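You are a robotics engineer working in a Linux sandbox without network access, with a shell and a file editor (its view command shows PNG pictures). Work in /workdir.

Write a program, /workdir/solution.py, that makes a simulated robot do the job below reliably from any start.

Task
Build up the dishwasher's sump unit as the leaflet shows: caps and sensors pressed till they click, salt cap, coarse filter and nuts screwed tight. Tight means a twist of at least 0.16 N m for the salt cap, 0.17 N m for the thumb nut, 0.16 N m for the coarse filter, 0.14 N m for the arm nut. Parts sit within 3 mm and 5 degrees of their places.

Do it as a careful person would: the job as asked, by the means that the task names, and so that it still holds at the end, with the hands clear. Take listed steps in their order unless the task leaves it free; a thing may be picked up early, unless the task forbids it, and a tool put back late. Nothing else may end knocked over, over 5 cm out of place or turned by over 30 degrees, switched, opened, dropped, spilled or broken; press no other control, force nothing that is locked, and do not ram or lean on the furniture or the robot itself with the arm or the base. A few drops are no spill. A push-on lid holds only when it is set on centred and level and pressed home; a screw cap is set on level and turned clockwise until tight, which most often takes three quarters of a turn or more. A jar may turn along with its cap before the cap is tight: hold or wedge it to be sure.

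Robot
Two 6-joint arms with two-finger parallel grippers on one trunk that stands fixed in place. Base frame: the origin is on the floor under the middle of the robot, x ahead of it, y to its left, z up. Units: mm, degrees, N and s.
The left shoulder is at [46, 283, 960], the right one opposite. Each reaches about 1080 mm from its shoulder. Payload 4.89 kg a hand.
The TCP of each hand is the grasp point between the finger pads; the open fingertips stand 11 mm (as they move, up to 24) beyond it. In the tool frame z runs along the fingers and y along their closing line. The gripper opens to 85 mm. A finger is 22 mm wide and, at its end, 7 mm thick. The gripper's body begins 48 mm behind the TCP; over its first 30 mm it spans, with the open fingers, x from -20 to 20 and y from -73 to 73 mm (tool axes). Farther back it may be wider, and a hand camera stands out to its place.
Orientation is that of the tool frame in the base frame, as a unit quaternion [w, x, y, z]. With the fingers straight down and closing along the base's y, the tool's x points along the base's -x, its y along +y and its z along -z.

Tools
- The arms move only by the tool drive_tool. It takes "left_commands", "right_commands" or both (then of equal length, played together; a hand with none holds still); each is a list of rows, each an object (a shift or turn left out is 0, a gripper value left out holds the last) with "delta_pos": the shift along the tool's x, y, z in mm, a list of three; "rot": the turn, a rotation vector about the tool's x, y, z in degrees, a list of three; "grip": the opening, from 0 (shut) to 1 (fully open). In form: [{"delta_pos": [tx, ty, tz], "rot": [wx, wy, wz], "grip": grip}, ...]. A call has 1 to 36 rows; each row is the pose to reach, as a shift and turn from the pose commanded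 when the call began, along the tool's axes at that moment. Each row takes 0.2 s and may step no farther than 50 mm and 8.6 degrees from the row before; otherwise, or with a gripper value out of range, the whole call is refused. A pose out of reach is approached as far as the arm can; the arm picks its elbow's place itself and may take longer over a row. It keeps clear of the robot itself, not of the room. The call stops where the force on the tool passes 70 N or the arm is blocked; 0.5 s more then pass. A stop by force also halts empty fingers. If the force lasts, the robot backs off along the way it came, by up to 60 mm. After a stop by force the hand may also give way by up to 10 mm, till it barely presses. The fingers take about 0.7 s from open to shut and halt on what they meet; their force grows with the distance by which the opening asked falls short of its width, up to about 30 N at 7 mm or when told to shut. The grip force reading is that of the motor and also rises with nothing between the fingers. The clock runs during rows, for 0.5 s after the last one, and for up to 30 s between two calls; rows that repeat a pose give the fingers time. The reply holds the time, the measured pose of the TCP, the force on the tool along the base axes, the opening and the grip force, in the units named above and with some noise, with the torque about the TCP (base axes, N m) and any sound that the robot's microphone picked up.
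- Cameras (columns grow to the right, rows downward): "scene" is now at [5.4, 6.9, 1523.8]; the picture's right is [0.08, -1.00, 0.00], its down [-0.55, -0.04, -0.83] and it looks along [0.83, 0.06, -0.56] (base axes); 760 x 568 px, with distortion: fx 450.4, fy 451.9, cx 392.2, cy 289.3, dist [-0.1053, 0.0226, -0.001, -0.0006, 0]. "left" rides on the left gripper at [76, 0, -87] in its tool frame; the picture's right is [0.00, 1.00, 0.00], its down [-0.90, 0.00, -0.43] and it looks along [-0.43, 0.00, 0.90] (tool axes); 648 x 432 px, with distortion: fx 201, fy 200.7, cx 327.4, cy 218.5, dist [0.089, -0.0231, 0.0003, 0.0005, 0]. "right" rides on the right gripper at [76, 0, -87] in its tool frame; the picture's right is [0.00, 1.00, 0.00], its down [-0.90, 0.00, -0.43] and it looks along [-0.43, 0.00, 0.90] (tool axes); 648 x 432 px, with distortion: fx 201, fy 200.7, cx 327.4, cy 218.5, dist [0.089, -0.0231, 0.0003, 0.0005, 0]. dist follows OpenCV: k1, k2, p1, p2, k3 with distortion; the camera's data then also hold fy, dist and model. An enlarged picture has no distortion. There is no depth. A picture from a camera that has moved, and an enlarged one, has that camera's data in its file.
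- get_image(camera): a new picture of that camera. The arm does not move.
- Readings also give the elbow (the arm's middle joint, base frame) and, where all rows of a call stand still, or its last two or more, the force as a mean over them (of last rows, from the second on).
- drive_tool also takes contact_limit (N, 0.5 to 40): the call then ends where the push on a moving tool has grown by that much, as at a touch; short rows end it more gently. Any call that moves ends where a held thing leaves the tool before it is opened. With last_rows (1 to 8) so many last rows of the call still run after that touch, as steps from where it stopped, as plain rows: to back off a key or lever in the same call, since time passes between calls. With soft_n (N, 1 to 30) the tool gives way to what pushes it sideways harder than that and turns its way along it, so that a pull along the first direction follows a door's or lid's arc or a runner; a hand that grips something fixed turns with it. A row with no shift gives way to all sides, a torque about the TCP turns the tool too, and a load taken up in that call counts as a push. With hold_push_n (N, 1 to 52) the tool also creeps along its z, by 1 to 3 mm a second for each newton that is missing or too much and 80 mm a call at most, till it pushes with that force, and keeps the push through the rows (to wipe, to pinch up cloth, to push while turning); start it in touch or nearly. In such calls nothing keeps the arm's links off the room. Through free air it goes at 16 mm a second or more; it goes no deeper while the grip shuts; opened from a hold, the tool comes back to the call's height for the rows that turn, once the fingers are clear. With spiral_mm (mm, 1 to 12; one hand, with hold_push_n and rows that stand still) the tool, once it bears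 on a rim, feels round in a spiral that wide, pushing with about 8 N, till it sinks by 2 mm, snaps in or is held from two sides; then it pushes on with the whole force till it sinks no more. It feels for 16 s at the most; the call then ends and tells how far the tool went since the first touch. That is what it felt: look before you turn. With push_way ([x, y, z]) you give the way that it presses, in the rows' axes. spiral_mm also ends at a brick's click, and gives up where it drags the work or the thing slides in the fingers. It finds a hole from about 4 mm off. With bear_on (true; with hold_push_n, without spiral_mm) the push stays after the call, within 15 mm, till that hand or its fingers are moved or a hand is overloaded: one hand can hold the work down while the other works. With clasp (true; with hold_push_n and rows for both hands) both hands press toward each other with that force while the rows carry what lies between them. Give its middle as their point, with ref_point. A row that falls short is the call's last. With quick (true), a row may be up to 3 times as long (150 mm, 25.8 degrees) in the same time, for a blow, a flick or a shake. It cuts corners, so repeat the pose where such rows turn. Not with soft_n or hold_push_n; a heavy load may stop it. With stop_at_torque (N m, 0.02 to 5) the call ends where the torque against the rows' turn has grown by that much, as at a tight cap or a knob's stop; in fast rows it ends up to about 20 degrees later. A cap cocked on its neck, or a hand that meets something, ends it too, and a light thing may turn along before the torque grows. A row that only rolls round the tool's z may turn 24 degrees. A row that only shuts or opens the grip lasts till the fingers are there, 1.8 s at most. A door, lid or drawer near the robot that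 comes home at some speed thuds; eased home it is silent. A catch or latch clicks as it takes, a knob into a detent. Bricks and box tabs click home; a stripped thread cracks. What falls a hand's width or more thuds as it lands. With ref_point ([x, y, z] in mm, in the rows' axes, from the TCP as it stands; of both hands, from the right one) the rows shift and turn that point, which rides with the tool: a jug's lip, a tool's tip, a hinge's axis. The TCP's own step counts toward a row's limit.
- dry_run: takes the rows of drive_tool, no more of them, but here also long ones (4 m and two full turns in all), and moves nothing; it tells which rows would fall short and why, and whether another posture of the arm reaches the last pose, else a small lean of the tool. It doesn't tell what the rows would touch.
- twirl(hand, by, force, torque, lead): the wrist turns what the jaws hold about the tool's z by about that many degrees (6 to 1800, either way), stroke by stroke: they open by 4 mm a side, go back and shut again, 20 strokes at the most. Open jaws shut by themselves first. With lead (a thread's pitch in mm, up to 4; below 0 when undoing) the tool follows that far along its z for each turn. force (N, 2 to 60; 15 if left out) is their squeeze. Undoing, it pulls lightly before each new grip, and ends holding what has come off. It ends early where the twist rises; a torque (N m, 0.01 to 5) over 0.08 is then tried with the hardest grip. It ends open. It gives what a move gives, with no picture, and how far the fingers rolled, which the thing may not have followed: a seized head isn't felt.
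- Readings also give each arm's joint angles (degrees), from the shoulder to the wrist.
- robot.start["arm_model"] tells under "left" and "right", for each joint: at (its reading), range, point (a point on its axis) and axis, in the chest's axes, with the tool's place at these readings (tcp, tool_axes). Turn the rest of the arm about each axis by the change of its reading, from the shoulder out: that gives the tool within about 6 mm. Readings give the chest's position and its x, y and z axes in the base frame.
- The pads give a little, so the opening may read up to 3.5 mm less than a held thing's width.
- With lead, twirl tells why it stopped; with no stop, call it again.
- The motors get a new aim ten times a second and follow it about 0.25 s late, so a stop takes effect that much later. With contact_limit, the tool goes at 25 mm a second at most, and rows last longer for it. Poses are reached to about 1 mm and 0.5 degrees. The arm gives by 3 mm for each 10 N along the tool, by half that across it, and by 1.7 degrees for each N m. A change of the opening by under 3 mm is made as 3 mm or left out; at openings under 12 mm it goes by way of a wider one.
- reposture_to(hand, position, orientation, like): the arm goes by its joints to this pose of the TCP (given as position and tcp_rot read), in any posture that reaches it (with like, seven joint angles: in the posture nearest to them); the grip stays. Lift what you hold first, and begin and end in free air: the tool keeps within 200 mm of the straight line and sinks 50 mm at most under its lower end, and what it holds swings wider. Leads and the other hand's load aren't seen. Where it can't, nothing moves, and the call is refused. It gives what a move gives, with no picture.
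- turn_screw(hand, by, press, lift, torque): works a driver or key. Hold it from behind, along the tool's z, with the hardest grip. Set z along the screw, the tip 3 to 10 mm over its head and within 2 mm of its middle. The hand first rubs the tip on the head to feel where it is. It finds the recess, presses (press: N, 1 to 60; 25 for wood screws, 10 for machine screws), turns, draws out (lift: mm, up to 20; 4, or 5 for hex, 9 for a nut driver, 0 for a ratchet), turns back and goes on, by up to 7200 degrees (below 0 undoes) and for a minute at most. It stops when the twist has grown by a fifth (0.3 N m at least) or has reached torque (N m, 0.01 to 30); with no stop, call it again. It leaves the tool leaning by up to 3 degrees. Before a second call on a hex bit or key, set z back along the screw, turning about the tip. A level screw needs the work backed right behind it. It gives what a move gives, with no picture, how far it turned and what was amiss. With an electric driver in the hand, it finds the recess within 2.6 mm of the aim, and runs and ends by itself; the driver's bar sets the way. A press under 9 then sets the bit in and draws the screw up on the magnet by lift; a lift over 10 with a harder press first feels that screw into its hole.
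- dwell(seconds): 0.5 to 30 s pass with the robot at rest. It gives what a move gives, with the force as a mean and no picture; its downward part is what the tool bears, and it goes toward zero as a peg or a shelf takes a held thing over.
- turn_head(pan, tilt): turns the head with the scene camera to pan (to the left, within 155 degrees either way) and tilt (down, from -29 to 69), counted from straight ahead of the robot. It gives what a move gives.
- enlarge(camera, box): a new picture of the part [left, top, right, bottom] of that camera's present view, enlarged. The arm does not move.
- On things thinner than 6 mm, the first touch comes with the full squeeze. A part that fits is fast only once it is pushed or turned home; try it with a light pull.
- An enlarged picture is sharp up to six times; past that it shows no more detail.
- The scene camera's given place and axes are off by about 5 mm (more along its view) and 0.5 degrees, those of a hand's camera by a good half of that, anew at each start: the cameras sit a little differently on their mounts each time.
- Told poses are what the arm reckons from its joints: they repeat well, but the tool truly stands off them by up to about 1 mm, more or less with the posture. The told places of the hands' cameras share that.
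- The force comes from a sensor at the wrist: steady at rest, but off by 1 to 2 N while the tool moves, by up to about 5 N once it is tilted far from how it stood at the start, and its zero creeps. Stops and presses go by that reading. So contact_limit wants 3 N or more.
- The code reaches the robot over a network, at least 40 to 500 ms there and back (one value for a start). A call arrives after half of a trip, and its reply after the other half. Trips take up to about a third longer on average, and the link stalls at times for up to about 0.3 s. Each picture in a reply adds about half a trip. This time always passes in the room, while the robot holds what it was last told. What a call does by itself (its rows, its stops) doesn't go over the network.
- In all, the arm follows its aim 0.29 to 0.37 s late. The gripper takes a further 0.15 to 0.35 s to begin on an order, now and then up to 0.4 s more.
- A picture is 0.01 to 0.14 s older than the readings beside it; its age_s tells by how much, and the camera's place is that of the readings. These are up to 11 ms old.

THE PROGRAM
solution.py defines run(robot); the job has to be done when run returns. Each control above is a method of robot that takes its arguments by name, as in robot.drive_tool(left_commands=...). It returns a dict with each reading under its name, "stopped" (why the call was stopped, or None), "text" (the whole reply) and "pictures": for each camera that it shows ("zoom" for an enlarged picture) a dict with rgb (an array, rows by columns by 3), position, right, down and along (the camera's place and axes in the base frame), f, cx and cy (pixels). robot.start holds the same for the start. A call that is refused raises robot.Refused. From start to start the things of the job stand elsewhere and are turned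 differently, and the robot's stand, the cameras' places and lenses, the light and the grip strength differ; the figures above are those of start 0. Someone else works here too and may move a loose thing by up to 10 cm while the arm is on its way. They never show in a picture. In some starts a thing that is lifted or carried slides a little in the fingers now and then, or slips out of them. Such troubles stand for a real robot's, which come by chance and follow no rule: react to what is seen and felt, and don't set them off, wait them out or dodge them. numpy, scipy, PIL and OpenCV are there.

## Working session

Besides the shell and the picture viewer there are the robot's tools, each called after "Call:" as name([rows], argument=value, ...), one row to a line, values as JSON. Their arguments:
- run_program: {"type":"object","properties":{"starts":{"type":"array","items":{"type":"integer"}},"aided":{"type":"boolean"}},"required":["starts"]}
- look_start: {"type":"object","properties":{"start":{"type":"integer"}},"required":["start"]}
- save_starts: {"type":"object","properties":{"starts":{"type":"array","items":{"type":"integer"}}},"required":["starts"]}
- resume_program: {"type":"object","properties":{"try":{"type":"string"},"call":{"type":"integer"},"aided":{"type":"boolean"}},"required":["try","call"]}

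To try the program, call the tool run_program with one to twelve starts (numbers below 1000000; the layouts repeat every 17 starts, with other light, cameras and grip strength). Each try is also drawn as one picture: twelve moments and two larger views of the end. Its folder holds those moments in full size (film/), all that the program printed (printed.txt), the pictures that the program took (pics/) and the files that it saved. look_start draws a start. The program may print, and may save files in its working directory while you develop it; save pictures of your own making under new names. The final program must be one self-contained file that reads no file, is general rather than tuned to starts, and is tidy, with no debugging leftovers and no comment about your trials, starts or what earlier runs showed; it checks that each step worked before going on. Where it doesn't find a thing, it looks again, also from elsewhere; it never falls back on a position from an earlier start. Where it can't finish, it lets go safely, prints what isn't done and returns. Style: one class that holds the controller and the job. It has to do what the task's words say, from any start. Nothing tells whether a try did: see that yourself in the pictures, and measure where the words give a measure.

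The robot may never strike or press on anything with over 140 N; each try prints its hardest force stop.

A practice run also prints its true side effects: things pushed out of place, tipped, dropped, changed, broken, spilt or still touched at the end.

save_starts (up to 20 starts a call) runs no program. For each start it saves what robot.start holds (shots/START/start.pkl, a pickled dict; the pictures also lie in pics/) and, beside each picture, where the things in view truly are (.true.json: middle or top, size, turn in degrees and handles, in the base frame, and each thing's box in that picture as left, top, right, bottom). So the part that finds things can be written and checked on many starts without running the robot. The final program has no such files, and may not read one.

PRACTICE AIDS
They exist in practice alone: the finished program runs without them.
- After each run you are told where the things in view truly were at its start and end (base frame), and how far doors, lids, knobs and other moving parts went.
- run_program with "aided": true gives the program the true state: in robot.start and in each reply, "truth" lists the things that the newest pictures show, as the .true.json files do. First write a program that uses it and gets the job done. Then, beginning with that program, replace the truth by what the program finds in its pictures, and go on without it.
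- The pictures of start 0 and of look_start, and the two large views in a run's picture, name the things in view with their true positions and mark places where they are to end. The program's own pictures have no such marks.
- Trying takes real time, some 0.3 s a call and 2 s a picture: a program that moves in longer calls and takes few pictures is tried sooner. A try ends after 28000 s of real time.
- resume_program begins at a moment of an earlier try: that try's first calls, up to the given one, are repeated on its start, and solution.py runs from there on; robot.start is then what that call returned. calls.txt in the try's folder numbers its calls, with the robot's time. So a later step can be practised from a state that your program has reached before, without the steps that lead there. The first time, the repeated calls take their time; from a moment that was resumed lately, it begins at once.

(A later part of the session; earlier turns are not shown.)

```bash
cd /workdir; cat src/30_see* src/33_base*
```

```text
    # ---- Pictures

    def picture(self, camera, box):
        picture = self.call('enlarge', camera=camera, box=list(map(float, box)))['pictures']['zoom']
        axes = Rotation.from_matrix(np.column_stack([picture['right'], picture['down'], picture['along']]))
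        return SimpleNamespace(image=cv2.GaussianBlur(picture['rgb'].astype(np.float32), (0, 0), 0.8), source=camera,
                               camera=frame(picture['position'], axes.as_rotvec(degrees=True)), f=picture['f'],
                               centre=np.array([picture['cx'], picture['cy']]), fingers=[], maps={})

    def look(self, hand, point, radius):
        """An enlarged picture of what lies within `radius` of a point."""
        lens = self.lens[hand]
        x, y, depth = placed(inv(self.tool(hand) @ self.mount[hand]), point)
        square = min((x * x + y * y) / depth ** 2, 3)
        scale = lens['f'] / max(depth, 20) * (1 + lens['dist'][0] * square + lens['dist'][1] * square ** 2)
        size = np.array(lens['rgb'].shape[1::-1], float)
        half = size * np.clip(radius * scale * np.sqrt(1 + square) / size[1], 1 / 12, 0.495)
        middle = np.clip((lens['cx'] + scale * x, lens['cy'] + scale * y), half + 0.1, size - half - 0.1)
        view = self.picture(hand, np.append(middle - half, middle + half))
        tool = view.camera @ inv(CAMERA)
        self.drift[hand] = tool[:3, 3] - self.told(hand)[:3, 3]
        view.tool = frame(self.bias[hand]) @ tool
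        view.camera, view.fingers = view.tool @ self.mount[hand], [(self.gripper(self.width(hand)), view.tool)]
        return view

    def gripper(self, width):
        """The shape of the fingers, as far as they get in the camera's way."""
        tip, half = self.fingertip(width), width / 2
        finger = ((12.5, half - 0.5, half + 9, tip - 38, tip + 1.5), (15, half + 6, half + 22, tip - 50, tip - 8),
                  (21, half - 2, 75, -80, tip - 36), (21, 0, 45, -80, -46))
        return solid(boxes=[(-x, x, *sorted((side * y0, side * y1)), z0, z1)
                            for x, y0, y1, z0, z1 in finger for side in (1, -1)])

    def face(self, hand, point, distance, aside, slant=0):
        """Brings the hand's camera to about `distance` from a point, moved `aside` by that share of the distance
        and leaning toward the robot by `slant` or as much more as the arm needs."""
        self.use(hand)
        poses = np.array([frame(point, (0, -lean, 0)) @ frame((76 - 0.15 * far, aside * distance, far - 87)) @ DOWN
                          for far in distance + np.arange(0, 200, 40) for lean in range(slant, 60, 10)])
        gaps = self.clearance(hand, poses, self.hand_balls(30, OPEN), self.obstacles(), 30)
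        usable = np.flatnonzero(self.reaches(hand, poses) & (gaps > 22))
        self.travel(hand, poses[usable[0]] if len(usable) else self.within_reach(hand, poses[-3]), OPEN)

    def look_at(self, hand, kind, pose, margin=12):
        points = placed(pose, self.hull(kind.shape))
        middle = (points.min(0) + points.max(0)) / 2
        return self.look(hand, middle, norm(points - middle, axis=1).max() + margin)

    def around(self, part, pose=None):
        """The shapes and poses of the other parts and the base, as far as they may hide a part at this pose."""
        others = [(other.kind.shape, other.pose) for other in self.parts if other is not part and other.pose is not None
                  and (pose is None or norm(other.pose[:3, 3] - pose[:3, 3]) < 100 + other.kind.length)]
        return others + [(BASE, self.base)]

    @staticmethod
    def project(view, points):
        local = (points - view.camera[:3, 3]) @ view.camera[:3, :3]
        depth = np.maximum(local[..., 2], 1)
        return local[..., :2] / depth[..., None] * view.f + view.centre, depth

    @staticmethod
    def hidden(shape, pose, points, eye, skin=0.12):
        """Which points the shape hides from the eye; a `skin` below zero swells the shape."""
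        points, eye = placed(inv(pose), points), placed(inv(pose), eye)
        rays = eye - points + 1e-9
        covered = np.zeros(len(points), bool)
        if len(shape.tubes):
            radius, foot, top, bore, x, y = shape.tubes.T
            px, py, pz, (dx, dy, dz) = points[:, :1] - x, points[:, 1:2] - y, points[:, 2:], rays.T[..., None]
            length = dx * dx + dy * dy + 1e-9
            nearest = -(px * dx + py * dy) / length
            miss = (px * px + py * py) / length - nearest ** 2
            outer = np.sqrt(np.maximum((radius - skin) ** 2 / length - miss, 0))
            inner = np.sqrt(np.maximum((bore + skin) ** 2 / length - miss, 0)) * (bore > 0)
            first, second = (foot + skin - pz) / dz, (top - skin - pz) / dz
            enter = np.maximum(np.maximum(np.minimum(first, second), nearest - outer), 0)
            leave = np.minimum(np.maximum(first, second), nearest + outer)
            covered |= ((top > foot) & (leave > enter) & ((enter < nearest - inner) | (leave > nearest + inner))).any(1)
        if len(shape.boxes):
            first = (shape.boxes[:, 0::2] + skin - points[:, None]) / rays[:, None]
            second = (shape.boxes[:, 1::2] - skin - points[:, None]) / rays[:, None]
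            enter, leave = np.minimum(first, second).max(2), np.maximum(first, second).min(2)
            covered |= (np.minimum(leave, 1) > np.maximum(enter, 0)).any(1)
        return covered

    def in_view(self, view, points, others=()):
        """Which points lie in the picture, hidden neither by the fingers nor by other things."""
        pixels, depth = self.project(view, points)
        seen = (depth > 10) & (pixels > 4).all(1) & (pixels < np.array(view.image.shape[1::-1]) - 5).all(1)
        for things, skin in ((view.fingers, 0), (others, -1)):
            for shape, pose in things:
                seen[seen] = ~self.hidden(shape, pose, points[seen], view.camera[:3, 3], skin)
        return seen

    def edges(self, view, shape, pose, others=(), gap=1.5, most=50):
        """Points and tangents along the edges of the shape that the picture shows."""
        eye = placed(inv(pose), view.camera[:3, 3])
        points, tangents, lines = [], [], list(shape.lines)
        for radius, foot, top, bore, x, y in shape.tubes:
            rims = [(radius, top)] + [(radius, foot)] * bool(top > foot)
            rims += [(bore, top + shape.bevel if eye[2] > foot else foot)] * bool(bore)
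            for size, z in rims:
                angles = np.linspace(0, 2 * np.pi, int(np.clip(2 * np.pi * size / gap, 8, 2 * most)), endpoint=False)
                cos, sin = np.cos(angles), np.sin(angles)
                facing = (eye[0] - x) * cos + (eye[1] - y) * sin - size
                inset = shape.bevel * (not points) * ((facing > 0) | (facing < z - eye[2]))
                points.append(np.column_stack([x + (size - inset) * cos, y + (size - inset) * sin, z + inset]))
                tangents.append(np.column_stack([-sin, cos, 0 * cos]))
            distance = np.hypot(eye[0] - x, eye[1] - y)
            if distance > radius:
                for angle in np.arctan2(eye[1] - y, eye[0] - x) + np.arccos(radius / distance) * np.array([1, -1]):
                    side = (x + radius * np.cos(angle), y + radius * np.sin(angle))
                    lines.append(np.array([(*side, foot), (*side, top)]))
        for box in shape.boxes if not len(shape.lines) else ():
            corners = np.array([(x, y, z) for x in box[:2] for y in box[2:4] for z in box[4:]])
            lines += [corners[[i, i + bit]] for bit in (1, 2, 4) for i in range(8) if not i & bit]
        for start, end in lines:
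            count = int(min(norm(end - start) / gap, most))
            points.append(start + np.outer((np.arange(count) + 0.5) / max(count, 1), end - start))
            tangents.append(np.tile(unit(end - start), (count, 1)))
        points, tangents = placed(pose, np.vstack(points)), np.vstack(tangents) @ pose[:3, :3].T
        seen = ~self.hidden(shape, pose, points, view.camera[:3, 3])
        seen[seen] = self.in_view(view, points[seen], others)
        cells = self.project(view, points[seen])[0] * norm(eye) / view.f // (0.8 * gap)
        seen = np.flatnonzero(seen)[np.unique(cells @ (1, 4096), return_index=True)[1]]
        return points[seen], tangents[seen]

    def match(self, view, points, tangents, reach):
        """For each edge point: how far off the picture's edge lies, how clear it is, and along which way."""
        pixels, depth = self.project(view, points)
        along = unit(self.project(view, points + 0.01 * tangents)[0] - pixels)
        across, scale = along[:, ::-1] * (1, -1), view.f / depth
        step, ticks = np.maximum(reach * scale / 12, 0.4)[:, None], np.arange(-13, 14)
        apart, strips = np.maximum(step, 1.5), []
        for side in (-1, 0, 1):
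            where = (pixels + side * along * apart)[:, None] + across[:, None] * (step * ticks)[..., None]
            strips.append(cv2.remap(view.image, where.astype(np.float32), None, cv2.INTER_LINEAR,
                                    borderMode=cv2.BORDER_REPLICATE))
        profile = sum(strips) / 3
        slope = norm(profile[:, 2:] - profile[:, :-2], axis=2)
        askew = norm(strips[2] - strips[0], axis=2)[:, 1:-1] * step / apart / (slope + 1e-6)
        slope /= np.minimum(2 * step, 3) * (np.sqrt(profile.mean((1, 2)))[:, None] + 3)
        straight = 1 / (1 + (askew[:, 1:-1] / 0.4) ** 4)
        merit = (slope[:, 1:-1] >= slope[:, 2:]) & (slope[:, 1:-1] > slope[:, :-2])
        merit = merit * straight * np.sqrt(slope[:, 1:-1]) * np.exp(-0.5 * (ticks[2:-2] / 7.2) ** 2)
        index, best = np.arange(len(points)), merit.argmax(1)
        before, peak, after = (slope[index, best + k] for k in range(3))
        found = merit[index, best] > 0
        offsets = ticks[2:-2][best] + found * 0.5 * (before - after) / np.minimum(before - 2 * peak + after, -1e-6)
        ways = np.column_stack([across, -(across * (pixels - view.centre)).sum(1) / view.f]) @ view.camera[:3, :3].T
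        return offsets * step[:, 0] / scale, found * straight[index, best] * peak ** 2 / (peak ** 2 + 0.04), ways

    def fit(self, views, shape, pose, slack, others=(), reaches=(3, 3, 2, 1.5, 1, 1), about=None):
        """Lays the shape's edges on those in the pictures; gives its pose and the share of the edges that were found.

        `slack` tells how far the pose may be off, along and about the axes of the frame `about`.
        Of several pictures, each may lie a little off from the others."""
        about = frame(placed(pose, (0, 0, shape.tubes[:, 2].max() / 2))) if about is None else about
        slack = np.concatenate([slack[:3], np.radians(slack[3:]), np.full(3 * len(views), 0.3 * (len(views) > 1))])
        first, change, stiffness, score = pose, np.zeros(len(slack)), 1 / (slack + 1e-6) ** 2, 0.0
        for reach in reaches:
            normal, pull, hits = np.diag(stiffness), -stiffness * change, []
            for number, view in enumerate(views):
                own = slice(6 + 3 * number, 9 + 3 * number)
                points, tangents = self.edges(view, shape, frame(change[own]) @ pose, others)
                if len(points):
                    offsets, weights, ways = self.match(view, points, tangents, reach)
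                    hits += list(weights * np.exp(-(offsets / 0.6) ** 2))
                    weights = weights / (1 + (4 * offsets / reach) ** 2) / (0.6 * reach) ** 2
                    rows = np.zeros((len(points), len(slack)))
                    rows[:, :3] = ways @ about[:3, :3]
                    rows[:, 3:6] = np.cross(points - about[:3, 3], ways) @ about[:3, :3]
                    rows[:, own] = ways
                    normal, pull = normal + rows.T @ (rows * weights[:, None]), pull + rows.T @ (offsets * weights)
            change += np.linalg.solve(normal, pull)
            pose = about @ frame(change[:3], np.degrees(change[3:6])) @ inv(about) @ first
            score = sum(hits) / (len(hits) + 5)
        return pose, score

    # ---- Finding the base

    def find_base(self):
        """Finds the base roughly with the head's camera, then exactly with the camera of each hand."""
        for hand in SIDES:
            self.park(hand)
        for pan in (0, 20, -20):
            self.call('turn_head', pan=pan, tilt=42)
            height, width = self.robot.start['pictures']['scene']['rgb'].shape[:2]
            view = self.picture('scene', np.array([width, height] * 2) * (1, 1, 5, 5) / 6)
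            shifts, found = lattice(60, 60, 6), []
            for spot in np.vstack([lattice(240, 360, 120) + (880, 0, z) for z in (760, 810, 860)]):
                for pose in frame(spot, np.outer(np.arange(-18, 19, 6), UP)):
                    scores = self.scan([view], BASE, pose, shifts, 4)
                    found.append((scores.max(), frame(shifts[scores.argmax()]) @ pose))
            found.sort(key=lambda entry: -entry[0])
            base, score = max((self.fit([view], BASE, pose, (30, 30, 30, 0, 0, 5), reaches=(12, 10, 8, 6, 4, 3, 3, 3))
                               for _, pose in found[:6]), key=lambda entry: entry[1])
            if score > 0.22:
                self.move_base(base)
                if all(self.calibrate(hand) for hand in SIDES):
                    return
        raise RuntimeError('the sump base was not found')

    def move_base(self, pose):
        """Notes a new pose of the base, which takes along the parts that are on their seats."""
        base = frame(pose[:3, 3], UP * yaw_of(pose))
        for part in self.parts:
            if part.on_seat:
                part.pose = base @ inv(self.base) @ part.pose
        self.base, self.bench = base, self.bench if self.grey else base

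    def calibrate(self, hand):
        """Finds how the hand's camera sits on its mount and the plate's colour in it; tells whether that worked."""
        self.use(hand)
        views = []
        for lean, bearing, back, height in ((0, 0, 90, 170), (0, 65, 70, 120), (25, 0, 20, 120), (0, -65, 70, 120)):
            spot = self.base[:3, 3] + (-back, SIDES[hand] * 20, height)
            pose = frame(spot, (0, 0, bearing - SIDES[hand] * 15)) @ frame(turn=(0, -lean, 0)) @ DOWN
            self.travel(hand, self.within_reach(hand, pose), OPEN)
            views += [self.look(hand, placed(self.base, point), 75) for point in ((0, 75, 0), (10, -65, 0))]
        fitted = [(part.kind.shape, part.pose) for part in self.parts if part.on_seat]
        base, score = self.adjust(hand, views, self.base, fitted)
        if score < 0.7:
            base, score = self.adjust(hand, views, base, fitted)
        if score < 0.55:
            return False
        if hand == 'left':
            self.move_base(base)
        else:
            self.bias[hand] = self.bias[hand] + self.base[:3, 3] - base[:3, 3]
        plate = placed(base, lattice(90, 130, 10))
        colours = [self.sample(view.image[None], self.project(view, plate[self.in_view(view, plate, fitted)])[0], 1)
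                   for view in views]
        self.grey[hand] = np.median(tint(np.vstack(colours)), 0)
        return True

    def adjust(self, hand, views, first, others):
        """Fits the base and the camera's mount together; gives the base's pose and the share of its edges found."""
        base, change, self.mount[hand] = first, np.zeros(12), CAMERA
        stiffness = 1 / np.array([20, 20, 20, 0.003, 0.003, 0.05, 3, 3, 3, 0.007, 0.007, 0.007]) ** 2
        for reach in (30, 15, 8, 6, 5, 4, 3, 3, 2, 2, 1.5, 1.5, 1, 1, 1):
            normal, pull = np.diag(stiffness), -stiffness * change
            for view in views:
                view.camera = view.tool @ self.mount[hand]
                points, tangents = self.edges(view, BASE, base, others)
                if len(points):
                    offsets, weights, ways = self.match(view, points, tangents, reach)
                    if reach > 6:
                        shifts = lattice(reach, reach, reach / 15)
                        scores = self.scan([view], BASE, base, shifts, 0.5 + reach / 20)
                        offsets, weights = ways @ shifts[scores.argmax()], scores.max() ** 2
                    weights = weights / (1 + (4 * offsets / reach) ** 2) / (0.6 * min(reach, 6)) ** 2
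                    axes = view.camera[:3, :3]
                    rows = np.hstack([ways, np.cross(points - base[:3, 3], ways),
                                      -ways @ axes, -np.cross(points - view.camera[:3, 3], ways) @ axes])
                    normal, pull = normal + rows.T @ (rows * weights[:, None]), pull + rows.T @ (offsets * weights)
            change += np.linalg.solve(normal, pull)
            base = frame(first[:3, 3] + change[:3], np.degrees(change[3:6])) @ frame(turn=turn_of(first))
            self.mount[hand] = CAMERA @ frame(change[6:9], np.degrees(change[9:]))
        return base, self.fit(views, BASE, base, np.zeros(6), others, reaches=(1,))[1]

    def find_seat(self, view, part, pose):
        """The part's place as a picture shows it, while the part itself is at `pose`. Follows a base that has slid."""
        others = self.around(part)[:-1] + [(part.kind.shape, pose)]
        about = frame(placed(self.base, part.place[:3, 3] * (1, 1, 0)))
        base, score = self.fit([view], BASE, self.base, (3, 3, 0.5, 0.1, 0.1, 1), others,
                               (8, 6, 4, 3, 2, 1.5, 1, 1), about)
        if score < 0.3:
            return None
        seat = frame(placed(base, part.place[:3, 3]), UP * yaw_of(base))
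        self.move_base(frame(UP * (self.base[2, 3] - base[2, 3])) @ base)
        for carrier in self.parts:
            if carrier.name == part.kind.carrier:
                others = self.around(carrier, carrier.pose)[:-1] + [(part.kind.shape, pose)]
                found, score = self.fit([view], carrier.kind.shape, base @ carrier.place, (0.7, 0.7, 0, 0, 0, 0),
                                        others, (2, 1.5, 1))
                if score > 0.3:
                    seat[:2, 3] = placed(found @ inv(carrier.place), part.place[:3, 3])[:2]
        return seat
```

```bash
cd /workdir; cat src/35_find*
```

```text
    # ---- Finding the parts

    @staticmethod
    def maps(view, cell, point):
        """The picture at about `cell` mm a pixel near a point: scale, edges by direction, all edges, colours."""
        factor = int(np.clip(round(cell * view.f / norm(point - view.camera[:3, 3])), 1, 8))
        if factor not in view.maps:
            image = cv2.resize(view.image, None, fx=1 / factor, fy=1 / factor, interpolation=cv2.INTER_AREA)
            dx, dy = (cv2.Sobel(image, cv2.CV_32F, k, 1 - k, scale=1 / 8) for k in (1, 0))
            energy = (dx * dx + dy * dy).sum(2) / (np.sqrt(image.mean(2)) + 3) ** 2
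            strength = energy / (energy + 0.15) * (energy > 0.5 * cv2.dilate(energy, np.ones((3, 3))))
            angle = np.arctan2(2 * (dx * dy).sum(2), (dx * dx - dy * dy).sum(2))
            layers = [cv2.dilate(strength * np.maximum(np.cos(angle - k * np.pi / 6), 0) ** 3, np.ones((3, 3)))
                      for k in range(12)]
            layers = [cv2.GaussianBlur(layer, (0, 0), 0.7) - 0.5 * cv2.blur(layer, (21, 21)) for layer in layers]
            view.maps[factor] = factor, np.array(layers), strength, tint(image)
        return view.maps[factor]

    @staticmethod
    def sample(layers, pixels, factor, index=0):
        columns, rows = np.moveaxis(((pixels + 0.5) / factor).astype(int), -1, 0)
        return layers[index, np.clip(rows, 0, layers.shape[1] - 1), np.clip(columns, 0, layers.shape[2] - 1)]

    def directions(self, view, points, tangents):
        """The layers of a picture's maps in which edges with these tangents show."""
        along = self.project(view, points + 0.01 * tangents)[0] - self.project(view, points)[0]
        return np.round(np.arctan2(along[:, 0], -along[:, 1]) * 12 / np.pi).astype(int) % 12

    def likeness(self, view, kind, tints):
        """How well colours in a picture agree with that of a kind of part."""
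        spread = 0.08 + 0.25 * norm(kind.colour[:2])
        misfit = (((tints - self.grey[view.source] - kind.colour) / (spread, spread, 0.6)) ** 2).sum(-1)
        return np.maximum(np.exp(-misfit / 2), (tints[..., 2] > GLARE) & (kind.colour[2] > 0))

    def colour_share(self, views, kind, pose, shifts=np.zeros((1, 3)), others=()):
        """How much of the part's body has the part's colour in the pictures, for each shift of the pose."""
        points, found = placed(pose, kind.body), [np.zeros((2, len(shifts)))]
        for view in views:
            factor, _, _, tints = self.maps(view, 0.8, pose[:3, 3])
            pixels = self.project(view, points[self.in_view(view, points, others)][:, None] + shifts)[0]
            found.append(self.likeness(view, kind, self.sample(tints[None], pixels, factor)))
        return np.vstack(found).mean(0)

    def scan(self, views, shape, pose, shifts, cell=0.8):
        """How well the shape's edges meet those in the pictures, for each shift of the pose."""
        found = [np.zeros((8, len(shifts)))]
        for view in views:
            factor, layers, _, _ = self.maps(view, cell, pose[:3, 3])
            points, tangents = self.edges(view, shape, pose, gap=5 * cell)
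            pixels, index = self.project(view, points)[0], self.directions(view, points, tangents)
            moved = self.project(view, pose[:3, 3] + shifts)[0] - self.project(view, pose[:3, 3])[0]
            found.append(self.sample(layers, pixels[:, None] + moved, factor, index[:, None]))
        return np.vstack(found).mean(0)

    def on_mat(self, view, points):
        """Which points show the mat's colour."""
        tints = tint(self.sample(view.image[None], self.project(view, points)[0], 1))
        return norm((tints - self.grey[view.source])[:, :2] - MAT_COLOUR, axis=1) < 0.12

    def ground(self, points):
        """The height of the plate or else of the mat under the points."""
        local = placed(inv(self.base), points)
        return self.base[2, 3] + MAT * ((abs(local[..., 0]) > 98) | (abs(local[..., 1]) > 140))

    def seeds(self, views, part, spots, count, upright):
        """The spots at which the pictures best show the part's colour within its rim, or within any edges."""
        radius, foot, top = part.kind.shape.tubes[0, :3]
        heights = [top] if upright else [(foot + top) / 2, min(radius, 12)]
        points = np.vstack([np.column_stack([spots[:, :2], self.ground(spots) + height]) for height in heights])
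        points = points[~self.taken(points, part)]
        angles = np.radians(np.arange(0, 360, 18))
        rim = radius * np.column_stack([np.cos(angles), np.sin(angles), 0 * angles])
        total, times = np.zeros(len(points)), np.full(len(points), 0.5)
        for view in views:
            seen = np.flatnonzero(self.in_view(view, points, self.around(part)))
            if len(seen):
                middle = points[seen].mean(0)
                factor, layers, strength, tints = self.maps(view, 1.3, middle)
                size = radius * view.f / factor / norm(middle - view.camera[:3, 3])
                pixels = self.project(view, points[seen])[0]
                colour = cv2.GaussianBlur(self.likeness(view, part.kind, tints), (0, 0), 0.55 * size)
                colour = self.sample(colour[None], pixels, factor)
                times[seen] += 1
                seen, pixels, colour = seen[colour > 0.1], pixels[colour > 0.1], colour[colour > 0.1]
                if upright:
                    index = self.directions(view, middle + rim, np.cross(UP, rim))
                    edges = self.sample(layers, self.project(view, points[seen, None] + rim)[0], factor, index).mean(1)
                    total[seen] += edges * np.minimum(colour, 0.4)
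                else:
                    edges = cv2.GaussianBlur(self.unexplained(view, strength, factor, part), (0, 0), 0.8 * size)
                    total[seen] += colour * self.sample(edges[None], pixels, factor)
        signs = total / times
        seeds, least = [], 0.3 * signs.max(initial=0)
        while len(seeds) < count and signs.max(initial=0) > least:
            seeds.append(points[signs.argmax()])
            signs[norm(points[:, :2] - seeds[-1][:2], axis=1) < radius + 8] = 0
        return seeds

    def unexplained(self, view, strength, factor, part):
        """A picture's edges without those of the other parts, the base and the mat."""
        known = np.zeros(strength.shape, np.uint8)
        outlines = [(placed(self.base, self.hull(STAND)), 1), (placed(self.base, BASE.lines[:, 0]), 0)]
        for points, value in outlines + [(placed(pose, self.hull(shape)), 1) for shape, pose in self.around(part)[:-1]]:
            pixels, depth = self.project(view, points)
            if depth.min() > 10:
                cv2.fillConvexPoly(known, cv2.convexHull((pixels / factor).astype(np.int32)), value)
        for shape, pose in ((BASE, self.base), (BENCH, self.bench)):
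            for pixel in self.project(view, self.edges(view, shape, pose, gap=1, most=900)[0])[0] / factor:
                cv2.circle(known, pixel.astype(int).tolist(), 2, 1, -1)
        return strength * (1 - cv2.dilate(known, np.ones((5, 5))))

    def taken(self, points, part):
        """Which points lie within the outline of some other part, at about its height."""
        within = np.zeros(len(points), bool)
        for shape, pose in self.around(part)[:-1]:
            x, y, z = placed(inv(pose), points).T
            for radius, foot, top, _, cx, cy in shape.tubes:
                within |= (np.hypot(x - cx, y - cy) < radius + 3) & (z > foot - 12) & (z < top + 12)
            for x0, x1, y0, y1, z0, z1 in shape.boxes:
                within |= (x > x0 - 6) & (x < x1 + 6) & (y > y0 - 6) & (y < y1 + 6) & (z > z0 - 12) & (z < z1 + 25)
        return within

    def settle(self, views, part, pose, upright, spin=True):
        """Fits a part from a rough pose, upright on the ground or lying freely, and judges the result."""
        kind, others = part.kind, self.around(part, pose)
        if spin and not kind.round:
            spins = pose @ frame(turn=np.outer(np.arange(0, 180, min(10, 250 / kind.length)), UP))
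            pose = max(spins, key=lambda spun: self.scan(views, kind.shape, spun, lattice(1.5, 1.5, 1.5)).max())
        slack = (4, 4, 0, 0, 0) if upright else (4, 4, 4, 12, 12)
        about = frame(placed(pose, kind.middle), turn_of(pose))
        pose, share = self.fit(views, kind.shape, pose, slack + (0 if kind.round else 10,), others, about=about)
        trust = min(1, self.colour_share(views, kind, pose, others=others)[0] / 0.4)
        trust *= min(1, sum(self.in_view(view, placed(pose, kind.body), others).mean() for view in views) / 1.8) ** 0.5
        bare = []
        for view in views:
            limbs = placed(pose, kind.limbs)
            bare += list(self.on_mat(view, limbs[self.in_view(view, limbs, others)]))
        if bare and norm(kind.colour[:2] - MAT_COLOUR) > 0.2:
            trust *= 1 - 0.4 * np.mean(bare)
        middle, tilt = placed(pose, kind.middle), tilt_of(pose)
        border = min(abs(BENCH.boxes[0, :4] - placed(inv(self.bench), middle)[[0, 0, 1, 1]]))
        gap = placed(pose, self.hull(kind.shape))[:, 2].min() - self.ground(middle)
        if (border > kind.radius + 8 and (6 < tilt < 68 or 108 < tilt < 172)) or not -12 < gap < 4:
            trust *= 0.75
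        trust *= (0.85 if tilt > 135 else 1) * (0.5 if gap < -20 else 1)
        count = sum(len(self.edges(view, kind.shape, pose, others)[0]) for view in views)
        score = share * trust
        return SimpleNamespace(name=part.name, pose=pose, score=score, weight=(score - 0.25) * count ** 0.5)

    def guess(self, views, part, seed, upright):
        """The likeliest ways in which the part rests at a seed, the best first."""
        kind, middle, hull, found = part.kind, part.kind.middle, self.hull(part.kind.core), []
        shifts = lattice(4, 4, 2) if upright else np.vstack([lattice(12, 12, 2) - UP * drop for drop in (0, 4, 8)])
        views = [view for view in views if self.in_view(view, seed[None])[0]]
        for tilt in TILTS[:1] if upright else TILTS:
            for heading in np.linspace(0, 2 * np.pi, max(1, round(24 * np.sin(np.radians(tilt)))), endpoint=False):
                pose = frame(turn=(tilt * np.cos(heading), tilt * np.sin(heading), 0))
                pose[:2, 3] = (seed - placed(pose, middle))[:2]
                pose[2, 3] = self.ground(seed) - (placed(pose, hull)[:, 2].min() if tilt else 0)
                scores = self.scan(views, kind.core, pose, shifts) * self.colour_share(views, kind, pose, shifts) ** 0.5
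                found.append((scores.max(), frame(shifts[scores.argmax()]) @ pose))
        found.sort(key=lambda entry: -entry[0])
        matches = [self.settle(views, part, pose, upright) for _, pose in found[:8]]
        return sorted(matches, key=lambda match: -match.weight)

    def polish(self, views, part, match):
        """Tips a fitted pose a little to each side and fits again, for as long as that gets better."""
        for _ in range(3):
            about, before = match.pose @ frame(part.kind.middle), match.score
            tries = [self.settle(views, part, about @ frame(turn=turn) @ inv(about) @ match.pose, False, not any(turn))
                     for turn in ((0, 0, 0), (6, 0, 0), (-6, 0, 0), (0, 6, 0), (0, -6, 0))]
            match = max(tries + [match], key=lambda match: match.weight)
            if match.score < before + 0.02:
                break
        return match

    def right_way_up(self, views, part, match):
        """The match or the same turned over, whichever agrees with whether the part's underside shows."""
        kind, others = part.kind, self.around(part, match.pose)
        over = frame(UP * (kind.shape.tubes[0, 1:3].sum() + kind.shape.bevel)) @ DOWN
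        standing, overturned = sorted((match, self.settle(views, part, match.pose @ over, False)),
                                      key=lambda match: tilt_of(match.pose))
        share = self.fit(views, kind.underside, overturned.pose, np.zeros(6), others, (1.2,))[1]
        return overturned if share > 0.3 and overturned.score > 0.4 else standing

    def inspect(self, part):
        """Looks at a part from close by and from several sides, and notes its pose, or None if it isn't there."""
        kind, middle, views = part.kind, placed(part.pose, part.kind.middle), []
        hand, outward = 'left' if middle[1] > 0 else 'right', np.sign(middle[1] - self.base[1, 3])
        for aside, slant in ((0.45, 0), (-0.2, 25), (-0.45, 0)):
            self.face(hand, middle, 220, outward * aside, slant)
            if not views:
                self.review([self.look(hand, middle, 140)], part)
            views.append(self.look_at(hand, kind, part.pose, 22))
            match = self.settle(views, part, part.pose, False, False)
            if len(views) == 2 and match.score > 0.5 and tilt_of(match.pose) < 4:
                break
        else:
            seed = placed(match.pose, kind.middle) if match.score > 0.3 else middle
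            matches = [match] + self.guess(views, part, seed, False)[:3]
            match = max((self.polish(views, part, match) if match.score > 0.15 else match for match in matches),
                        key=lambda match: match.weight)
        found = match.score > 0.45
        if kind.underside and abs(match.pose[2, 2]) > 0.8:
            match = self.right_way_up(views, part, match)
        part.pose = match.pose if found else None
        level = min(self.base[2, 3] + np.array([0, MAT, TABLE]), key=lambda level: abs(level - match.pose[2, 3]))
        if part.pose is not None and tilt_of(match.pose) < 5 and abs(level - match.pose[2, 3]) < 3:
            upright = frame((*placed(match.pose, kind.middle)[:2], level), UP * yaw_of(match.pose))
            part.pose = self.settle(views, part, upright, True, False).pose

    def review(self, views, but=None):
        """Forgets the loose parts that the pictures should show but don't."""
        for part in self.parts:
            if part is not but and part.pose is not None and not part.on_seat:
                body, others = placed(part.pose, part.kind.body), self.around(part, part.pose)
                clear = [view for view in views if self.in_view(view, body, others).all()]
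                if clear and self.fit(clear, part.kind.shape, part.pose, (2, 2, 0.5, 0, 0, 0), others)[1] < 0.2:
                    part.pose = None

    def survey(self, turn):
        """Pictures of the whole mat, from other places at each turn."""
        views = []
        for hand, side in SIDES.items():
            for aside in (-0.4, 0.4):
                self.face(hand, placed(self.bench, (-50, side * 315, MAT)), 380 - 25 * turn, side * aside, 12 * turn)
                views += [self.look(hand, placed(self.bench, (x, side * y, MAT + 10)), 120)
                          for y in (315 + 40 * turn, 0)[:1 + (aside < 0)] for x in (-135, 35)]
        return views

    def candidates(self, views, spots, upright):
        """What the pictures show of the missing parts at these spots, the most convincing first."""
        found, missing = [], {part.name: part for part in self.parts if part.pose is None}
        for part in missing.values():
            seeds = self.seeds(views, part, spots, 3, True)
            if not upright:
                seeds += [seed for seed in self.seeds(views, part, spots, max(4, 12 // len(missing)), False)
                          if not any(norm(seed[:2] - first[:2]) < 8 for first in seeds)]
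            found += [self.guess(views, part, seed, upright)[0] for seed in seeds]
        least = 0.4 if upright else 0.2
        return sorted((match for match in found if match.score > least), key=lambda match: -match.score)

    def find_parts(self, sure=1.0):
        """Searches for the parts whose places aren't known; finds that score under `sure` get a close look."""
        for turn in range(3):
            if all(part.pose is not None for part in self.parts):
                return
            views = self.survey(turn)
            self.review(views)
            self.bench = self.fit(views, BENCH, self.bench, (3, 3, 0, 0, 0, 0.5), self.around(None), (8, 6, 4, 3, 2))[0]
            spots = placed(self.bench, lattice(190 + 30 * turn, 520, 3) + (-50, 0, 0))
            if not turn and not any(part.plan for part in self.parts if part.pose is None):
                spots = spots[self.ground(spots) < self.base[2, 3]]
            for upright in (True, False):
                for match in self.candidates(views, spots, upright):
                    part = next((part for part in self.parts if part.name == match.name and part.pose is None), None)
                    if part and not self.taken(placed(match.pose, part.kind.middle[None]), part)[0]:
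                        part.pose = match.pose
                        if not upright or match.score < sure:
                            self.inspect(part)

    def locate(self, part):
        """Makes sure where a loose part and its neighbours lie, searching anew for any that have gone."""
        for _ in range(3):
            known = [other for other in self.parts if other.pose is not None]
            if part.pose is not None:
                self.inspect(part)
                if all(other.pose is not None for other in known):
                    return
            self.find_parts()
        if part.pose is None:
            raise RuntimeError('the %s was not found' % part.name)
```

```bash
cd /workdir; cat src/40_plan* src/50_do*
```

```text
    # ---- Grasps

    def grasps(self, grip, leans):
        """All ways to take a grip, as tool poses in the part's frame, indexed by lean, depth and bearing."""
        depths = grip.depth * np.array([1, 0.65, 0.3, 0])
        leaning = frame(turn=np.outer(leans, (0, -1, 0))) @ DOWN @ frame(np.outer(np.sign(leans), (grip.corner, 0, 0)))
        reaching = frame(np.outer(depths - self.fingertip(grip.width), UP))
        return frame(grip.point, np.outer(BEARINGS, UP)) @ leaning[:, None, None] @ reaching[:, None]

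    def room(self, hand, poses, balls, part, shape, pose, rise):
        """The gap around the open hand at each of the poses, with the part as this shape at that pose;
        far below zero where the hand can't come down from `rise` above."""
        own = np.array(self.columns(shape, pose))
        own[:, 4] = np.maximum(own[:, 4] - 3, 0)
        flat = poses.reshape(-1, 4, 4)
        usable = self.reaches(hand, flat) & self.reaches(hand, frame(UP * rise) @ flat) & (flat[:, 2, 2] < -0.3)
        gaps = np.full(len(flat), -99.0)
        if usable.any():
            gaps[usable] = self.clearance(hand, flat[usable], balls, np.vstack([self.obstacles(part), own]))
        return gaps.reshape(poses.shape[:-2])

    def merits(self, hand, poses, gaps):
        """How good poses are for their room, for the arm and for keeping the hand upright."""
        stretch, roll = self.posture(hand, poses)
        return (np.where(gaps > 2.5, np.minimum(gaps, 6), -99) - abs(roll) / 400 - np.maximum(stretch - 770, 0) / 50
                - (180 - tilt_of(poses)) / 40)

    def plan(self, part, goals, keyed, rise):
        """The best hand, grasp and goal for moving a part; the goals may be turned about their axes unless `keyed`."""
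        kind, best, count, leans = part.kind, None, len(BEARINGS), np.arange(-140, 141, 10)
        costs = (np.where(leans > 0, leans / 25, -leans / 100)[:, None] + np.array([0, 1, 2.5, 4]))[..., None, None]
        for (rank, grip), hand, play in product(enumerate(kind.grips), SIDES, (10, 6)):
            grasps, balls = self.grasps(grip, leans), self.hand_balls(grip.width, grip.width + play)
            takes = part.pose @ grasps
            taking = self.merits(hand, takes, self.room(hand, takes, balls, part, kind.shape, part.pose, 50))
            if grip.key is not None:
                taking[..., BEARINGS % 180 != grip.key] = -99
            for goal in goals if taking.max() > -50 else ():
                puts = goal @ grasps
                gaps = self.room(hand, puts, balls, part, kind.shape if keyed else kind.core, goal, rise)
                putting = self.merits(hand, puts, gaps)
                total = np.stack([taking + np.roll(putting, -turn, 2) for turn in range(1 if keyed else count)], -1)
                total -= costs + 1.2 * (10 - play) + 3 * rank
                lean, depth, bearing, turn = np.unravel_index(total.argmax(), total.shape)
                if total.max() > (best.merit if best else -50):
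                    grasp = grasps[lean, depth, bearing]
                    best = SimpleNamespace(hand=hand, part=part, grip=grip, grasp=grasp, merit=total.max(),
                                           start=part.pose, opening=grip.width + play,
                                           goal=puts[lean, depth, (bearing + turn) % count] @ inv(grasp))
        return best

    def elbow_room(self, part, points, spread=0.0):
        """How far points on the mat lie from all that stands there but the part, less `spread` times its height."""
        obstacles, local = self.obstacles(part), placed(inv(self.base), points)
        obstacles = obstacles[obstacles[:, 5] > MAT]
        apart = norm(np.maximum(abs(local[..., None, :2] - obstacles[:, :2]) - obstacles[:, 2:4], 0), axis=-1)
        return (apart - obstacles[:, 4] - spread * np.minimum(obstacles[:, 5] - MAT, 60)).min(-1)

    def plan_rest(self, part):
        """A plan for setting an awkwardly lying part on a free spot of the mat: upright, or else on its side."""
        kind, overturned, chosen = part.kind, tilt_of(part.pose) > 135, []
        x0, x1, y0, y1 = BENCH.boxes[0, :4] + (kind.radius + 12) * np.array([1, -1, 1, -1])
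        spots = placed(self.bench, [(x, y, MAT + 2) for x in np.arange(x0, x1, 10) for y in np.arange(y0, y1, 10)])
        gaps = self.elbow_room(part, spots, 0.5) - max(kind.radius, kind.length + 9)
        merits = np.minimum(gaps, 35) - norm(spots - part.pose[:3, 3], axis=1) / 20 - overturned * spots[:, 0] / 8
        for _ in range(3):
            chosen.append(spots[merits.argmax()])
            merits[norm(spots - chosen[-1], axis=1) < 50] = -999
        lying = frame(UP * kind.shape.tubes[:, 0].max(), (0, -90, 0)) @ frame(-UP * kind.height / 2)
        headings = (0, 90, -90) if overturned else (0,)
        sideways = [frame(spot, UP * heading) @ lying for spot in chosen for heading in headings]
        return (kind.stands and self.plan(part, frame(chosen), False, 25)) or self.plan(part, sideways, False, 25)

    def plan_push(self, part):
        """A plan for dragging a wedged part toward free space with one finger; the other keeps it from rolling away."""
        kind, best, leans, opening = part.kind, None, np.arange(-30, 31, 5), min(part.kind.height + 20, OPEN)
        hull, middle = placed(part.pose, self.hull(kind.shape, 4)), placed(part.pose, kind.middle)
        hand, balls = 'left' if middle[1] > 0 else 'right', self.hand_balls(opening, opening)
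        grasps = frame((*middle[:2], self.ground(middle))) @ self.grasps(grip(opening, 0, 0), leans)[:, 0]
        grasps = np.vstack([frame(UP * height) @ grasps for height in (5, 8.5)])
        for bearing, aside, way in product(range(len(BEARINGS)), (0, -3, 3, -8, 8), (1, -1)):
            poses, ahead = grasps[:, bearing], way * grasps[0, bearing, :3, 1]
            across = np.cross(UP, ahead)
            rear = ((hull - middle) @ ahead)[abs((hull - middle) @ across - aside) < 14].min()
            line = frame(aside * across + np.outer(rear + opening / 2 + np.arange(-4, 45, 12), ahead))
            rooms = self.elbow_room(part, hull + np.outer((12, 24, 44), ahead)[:, None]).min(1)
            if rooms[0] > -4:
                gaps = self.clearance(hand, (line @ poses[:, None]).reshape(-1, 4, 4), balls, self.obstacles(part))
                gaps = gaps.reshape(len(poses), -1).min(1) * self.reaches(hand, poses)
                merits = np.where(gaps > 1.5, np.minimum(gaps, 5), -99) + min(rooms[0], 0) + min(rooms[-1], 25) / 3
                merits -= abs(aside) / 4 + abs(self.posture(hand, poses)[1]) / 200 + (180 - tilt_of(poses)) / 20
                merits[len(leans):] -= 1
                if merits.max() > (best.merit if best else -10):
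                    best = SimpleNamespace(hand=hand, opening=opening, merit=merits.max(),
                                           poses=line[[0, -1]] @ poses[merits.argmax()])
        if not best:
            raise RuntimeError('there is no room to take the %s' % part.name)
        return best

    def plan_strokes(self, part):
        """The hand, grasp and angle that give the longest strokes for screwing a part down."""
        grip, best, count, leans = part.kind.grips[0], None, len(BEARINGS), np.arange(-40, 41, 5)
        grasps, balls = self.grasps(grip, leans)[:, :3], self.hand_balls(grip.width, grip.width + 8)
        seat = frame((*part.pose[:2, 3], (self.base @ part.place)[2, 3]), UP * yaw_of(part.pose))
        for hand in SIDES:
            gaps = self.room(hand, seat @ grasps, balls, part, part.kind.core, seat, 30)
            rolls = self.posture(hand, seat @ grasps)[1]
            for lean, depth, start in zip(*np.nonzero((gaps > 2.5) & (grip.key is None or BEARINGS % 180 == grip.key))):
                steps = (start - np.arange(17)) % count
                going = (gaps[lean, depth, steps[1:]] > 2.5) & (abs(np.diff(rolls[lean, depth, steps])) < 90)
                length = np.argmin(np.append(going, False))
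                merit = (10 * length + 8 * min(gaps[lean, depth, steps[:length + 1]].min(), 6) - 2 * abs(leans[lean])
                         - 25 * depth - abs(rolls[lean, depth, start] + 5 * length) / 20)
                if length >= 4 and merit > (best.merit if best else -999):
                    best = SimpleNamespace(hand=hand, part=part, grip=grip, grasp=grasps[lean, depth, start],
                                           merit=merit, opening=grip.width + 8, stroke=10 * length,
                                           lean=abs(leans[lean]))
        if not best:
            raise RuntimeError('there is no room to turn the %s' % part.name)
        return best

    # ---- Taking and setting down

    def take(self, plan):
        """Picks the part up, after a last look at where it lies."""
        hand, part, kind = plan.hand, plan.part, plan.part.kind
        self.use(hand)
        self.travel(hand, frame(UP * 50) @ part.pose @ plan.grasp, plan.opening)
        view = self.look_at(hand, kind, part.pose)
        slack = (2, 2, 0.3, 0, 0, 0 if kind.round or tilt_of(part.pose) > 1 else 3)
        pose, score = self.fit([view], kind.shape, part.pose, slack, self.around(part, part.pose))
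        if score < 0.25:
            raise RuntimeError('the %s is not where it was' % part.name)
        part.pose = plan.start = pose
        goal = part.pose @ plan.grasp
        if self.move(hand, frame(UP * 14) @ goal, contact_limit=8) or self.move(hand, goal, 4, contact_limit=6):
            if norm(self.tool(hand)[:3, 3] - goal[:3, 3]) > 2.5:
                raise RuntimeError('something is in the way of taking the %s' % part.name)
            self.shift(hand, UP * 1.2)
        self.set_fingers(hand, 0)
        if not -5 < self.width(hand) - plan.grip.width < 3:
            raise RuntimeError('the fingers missed the %s' % part.name)
        plan.grasp = inv(part.pose) @ self.tool(hand)
        plan.grasp = plan.grasp @ frame((0, placed(inv(plan.grasp), plan.grip.point)[1], 0))
        self.held[hand], part.plan = plan, plan
        self.in_hand(plan)
        self.shift(hand, UP * 45, 15)

    def carried(self, plan):
        """The pose of the held part."""
        return self.tool(plan.hand) @ inv(plan.grasp)

    def in_hand(self, plan):
        """Looks how the part lies in the fingers, where it may have slid or turned."""
        kind = plan.part.kind
        if self.width(plan.hand) < plan.grip.width - 6:
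            raise RuntimeError('the %s has slipped out' % plan.part.name)
        view = self.look_at(plan.hand, kind, self.carried(plan), 6)
        pose, spin = view.tool @ inv(plan.grasp), 0 if kind.round else 2
        about = frame(placed(pose, plan.grip.point), turn_of(pose))
        about = about @ frame(turn=UP * np.degrees(np.arctan2(-plan.grasp[0, 1], plan.grasp[1, 1])))
        spun = about @ frame(turn=np.outer([0] if kind.round else [0, -4, 4, -8, 8], UP)) @ inv(about) @ pose
        fits = [self.fit([view], kind.shape, pose, (1, 0.5, 0.3, 0.2, 0.5, spin), about=about) for pose in spun]
        still, score = max(fits, key=lambda entry: entry[1] + 0.02 * (entry is fits[0]))
        slid, better = self.fit([view], kind.shape, still, (3, 0.5, 3, 0.3, 8, spin), (),
                                (6, 5, 4, 3, 2, 1.5, 1, 1), about)
        plan.grasp = inv(slid if better > score + 0.08 else still) @ view.tool

    def hover(self, plan, rise):
        """Holds the part over its seat, and finds both in pictures taken there."""
        hand, part = plan.hand, plan.part
        spin = frame(turn=UP * yaw_of(inv(self.base) @ plan.goal))
        self.travel(hand, frame(UP * rise) @ plan.goal @ plan.grasp)
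        self.in_hand(plan)
        for radius in (80, 140):
            seat = self.find_seat(self.look(hand, plan.goal[:3, 3], radius), part, self.carried(plan))
            if seat is not None:
                plan.goal = seat @ spin
                self.move(hand, frame(UP * (rise - 7)) @ plan.goal @ plan.grasp)
                return True
        return False

    def lower(self, plan, limit):
        """Lowers the held part onto its goal until it bears on something; tells how high above the goal that is."""
        for _ in range(8):
            way = plan.goal[:3, 3] - self.carried(plan)[:3, 3] - 4 * UP
            if way[2] > -1 or self.shift(plan.hand, np.append(way[:2], max(way[2], -16)), 2, contact_limit=limit):
                break
        return self.carried(plan)[2, 3] - plan.goal[2, 3]

    def feel_in(self, plan):
        """Feels for the seat in a small spiral, for a part that bears on its rim."""
        aim = self.aim(plan.hand)
        self.drive(plan.hand, [aim] * 3, hold_push_n=8, spiral_mm=3, push_way=(-aim[2, :3]).tolist())
        plan.goal[:2, 3] = self.carried(plan)[:2, 3]

    def release(self, plan):
        hand = plan.hand
        plan.part.pose = self.carried(plan)
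        self.set_fingers(hand, plan.opening)
        self.held[hand] = None
        self.shift(hand, UP * 40, 15)

    def set_down(self, plan):
        self.travel(plan.hand, frame(UP * 25) @ plan.goal @ plan.grasp)
        self.lower(plan, 4)
        self.release(plan)

    def set_on(self, plan):
        """Sets the held part on its seat, or lays it back where it doesn't go on."""
        part, kind = plan.part, plan.part.kind
        rest = SET_ON[kind.fixing]
        inside = min(rest + 5, (rest + kind.entry) / 2)
        for attempt in range(3):
            if not self.hover(plan, kind.entry + 10):
                plan.goal = plan.start
                self.set_down(plan)
                self.find_base()
                return
            if self.lower(plan, 4) > min(rest + 2, inside) and self.lower(plan, 8) > inside and attempt:
                self.feel_in(plan)
            if self.carried(plan)[2, 3] - plan.goal[2, 3] <= inside:
                self.release(plan)
                part.on_seat = True
                return
            self.shift(plan.hand, UP * (plan.goal[2, 3] + kind.entry + 10 - self.carried(plan)[2, 3]), 8)
        plan.goal = plan.start
        self.set_down(plan)

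    def bring(self, part):
        """Brings a loose part to its seat; one that lies awkwardly is first laid so that it is easy to take."""
        self.locate(part)
        plan, seat = None, self.base @ part.place
        if tilt_of(part.pose) < 5 or not part.kind.stands:
            goals = [seat, seat @ frame(turn=UP * 180)] if part.kind.keyed else [seat]
            plan = self.plan(part, goals, part.kind.keyed, part.kind.entry + 10)
        if plan and (plan.merit > 0 or tilt_of(part.pose) < 5):
            self.take(plan)
            self.set_on(plan)
        elif plan := self.plan_rest(part):
            self.take(plan)
            self.set_down(plan)
        else:
            self.drag(part, self.plan_push(part))

    def drag(self, part, plan):
        first, last = plan.poses
        self.use(plan.hand)
        self.travel(plan.hand, frame(UP * 50) @ first, plan.opening)
        if not self.move(plan.hand, first, 4, contact_limit=6):
            self.move(plan.hand, last, 3, contact_limit=5)
            self.call('dwell', seconds=1.5)
            part.pose = frame((self.tool(plan.hand) - first)[:3, 3] * (1, 1, 0)) @ part.pose
            self.shift(plan.hand, 2 * unit((first - last)[:3, 3]))
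        self.shift(plan.hand, UP * 50, 10)

    def check(self, part):
        """Looks from two or three sides how a part sits on its seat.

        Tells how high above its place it stands, or None if it is off its seat."""
        hand, kind, views = part.plan.hand, part.kind, []
        top, highest = placed(self.base @ part.place, UP * kind.height), SET_ON[kind.fixing] + 3.5
        for aside in SIDES[hand] * np.array([0, 0.6, -0.6]):
            if aside or norm(self.tool(hand)[:3, 3] - top) > 150:
                self.face(hand, top, 180, aside)
            views.append(self.look(hand, top, 80))
            seat = self.find_seat(views[-1], part, part.pose)
            seat = self.base @ part.place if seat is None else seat
            if aside:
                slack = (1, 1, 3, 2, 2, 0 if kind.round else 5)
                poses = frame([(*seat[:2, 3], max(start[2, 3], seat[2, 3])) for start in (seat, part.pose)],
                              UP * yaw_of(part.pose))
                pose, score = max((self.fit(views, kind.shape, pose, slack, self.around(part, pose)) for pose in poses),
                                  key=lambda entry: entry[1] - tilt_of(entry[0]) / 50)
                off, askew = pose[:3, 3] - seat[:3, 3], abs((yaw_of(inv(seat) @ pose) + 90) % 180 - 90) * kind.keyed
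                fault = max(0.35 / (score + 1e-6), norm(off[:2]) / 2, tilt_of(pose) / 3.5, askew / 3.5, -off[2] / 3)
                if fault < (1.3 if len(views) == 3 else 1) and off[2] < highest:
                    part.pose = frame(np.append(placed(pose, kind.middle)[:2], pose[2, 3]), UP * yaw_of(pose))
                    return off[2]
        part.pose, part.on_seat, part.fast = pose, False, False
        return None

    # ---- Pressing and screwing

    def press(self, part):
        """Presses on a part with the shut fingertips; tells whether it clicked."""
        hand, top = part.plan.hand, placed(part.pose, UP * part.kind.height)
        pose = frame(top, turn_of(part.plan.goal @ part.plan.grasp))
        edge = np.clip(-60 * pose[2, 0], -10, 10)
        pose = pose @ frame((-edge, 0, -self.fingertip(0)))
        self.use(hand)
        self.travel(hand, frame(UP * 25) @ pose, 0)
        self.move(hand, frame(UP * 4) @ pose, 7, contact_limit=8)
        self.shift(hand, -UP * 8, 1.5, contact_limit=5)
        earlier = self.clicks
        for force in (20, 14):
            if self.clicks == earlier:
                self.shift(hand, -UP * (force / 2 + 2), 1, contact_limit=force)
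        self.shift(hand, UP * 30, 10)
        self.set_fingers(hand, OPEN)
        return self.clicks > 0

    def turn(self, plan, angle, step, load=0.0, **options):
        """Turns the held part clockwise along its thread; tells whether a twist stopped it, and how far it went."""
        part, before = plan.part, self.tool(plan.hand)
        angles, axis = np.linspace(0, angle, 1 + int(np.ceil(angle / step)))[1:], part.pose[:3, 3]
        screws = frame(axis - np.outer(angles / 360 * part.kind.pitch + load, UP), -np.outer(angles, UP)) @ frame(-axis)
        stopped = self.drive(plan.hand, (screws @ self.aim(plan.hand))[np.r_[:len(angles), -1]], **options)
        turned = -yaw_of(self.tool(plan.hand) @ inv(before))
        height = max(axis[2] - turned / 360 * part.kind.pitch, (self.base @ part.place)[2, 3])
        part.pose = frame((*axis[:2], height), UP * (yaw_of(part.pose) - turned))
        return stopped, turned

    def twist(self, plan):
        """The reading of the twist against turning clockwise about the part's axis."""
        lever = (self.tool(plan.hand) - plan.part.pose)[:3, 3] / 1000
        return self.state[plan.hand + '_ft_torque'][2] + np.cross(lever, self.state[plan.hand + '_wrist_force'])[2]

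    def idle_twist(self, plan):
        readings = [self.twist(plan)]
        for _ in range(2):
            self.call('dwell', seconds=0.5)
            readings.append(self.twist(plan))
        return np.mean(readings)

    def tighten(self, plan):
        """Shuts the fingers and turns on in small steps; tells the greatest twist reached and the angle turned."""
        kind, idle, readings, turned, most = plan.part.kind, self.idle_twist(plan), [0], 0, 0
        step = 4 if kind.radius < 20 else 2.5
        self.set_fingers(plan.hand, 0)
        while turned < min(plan.stroke - 4, 60) and most < kind.twist + 0.09 and (turned < 18 or most > 0.07):
            turned += max(self.turn(plan, step, step)[1], 2)
            readings.append(self.twist(plan) - idle)
            most = max(most, np.mean(readings[-2:]), readings[-1] - 0.08)
        return most, turned

    def screw(self, part):
        """Screws a part down stroke by stroke; tells whether it took its twist."""
        kind, plan, turned, near = part.kind, None, 0, False
        expected = (part.pose - self.base @ part.place)[2, 3] / kind.pitch * 360
        while turned < expected + 1000:
            if plan and plan.grip.key is None:
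                back = frame(part.pose[:3, 3], np.outer(np.linspace(0, sweep, 2 + int(sweep / 20)), UP))
                back = back @ frame(turn=UP * (bearing - sweep)) @ plan.grasp
                self.drive(hand, back[np.r_[:len(back), -1]], plan.opening, quick=True)
                part.pose = frame(part.pose[:3, 3], UP * bearing)
            else:
                if plan:
                    self.set_fingers(hand, plan.opening)
                    self.shift(hand, UP * 30)
                plan = self.plan_strokes(part)
                hand, bearing = plan.hand, yaw_of(part.pose)
                self.use(hand)
                self.travel(hand, frame(UP * 30) @ part.pose @ plan.grasp, plan.opening)
                self.move(hand, part.pose @ plan.grasp, 5, contact_limit=8)
            twist, sweep = self.tighten(plan) if near else (0, 0)
            if twist > kind.twist + 0.02:
                break
            if not near:
                self.set_fingers(hand, 0)
            if not -5 < self.width(hand) - plan.grip.width < 3:
                raise RuntimeError('the fingers missed the %s' % part.name)
            step = 8 if turned < expected - 400 / kind.pitch - 160 else 5 if kind.radius < 20 else 3
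            stopped, more = self.turn(plan, max(plan.stroke - sweep, 1), step, 0.7,
                                      stop_at_torque=0.14 + plan.lean / 300)
            sweep += more
            turned += max(sweep, 30)
            near = stopped or turned > expected
        self.set_fingers(hand, plan.opening)
        self.shift(hand, UP * 40, 15)
        part.plan = plan
        return twist > kind.twist + 0.02
```

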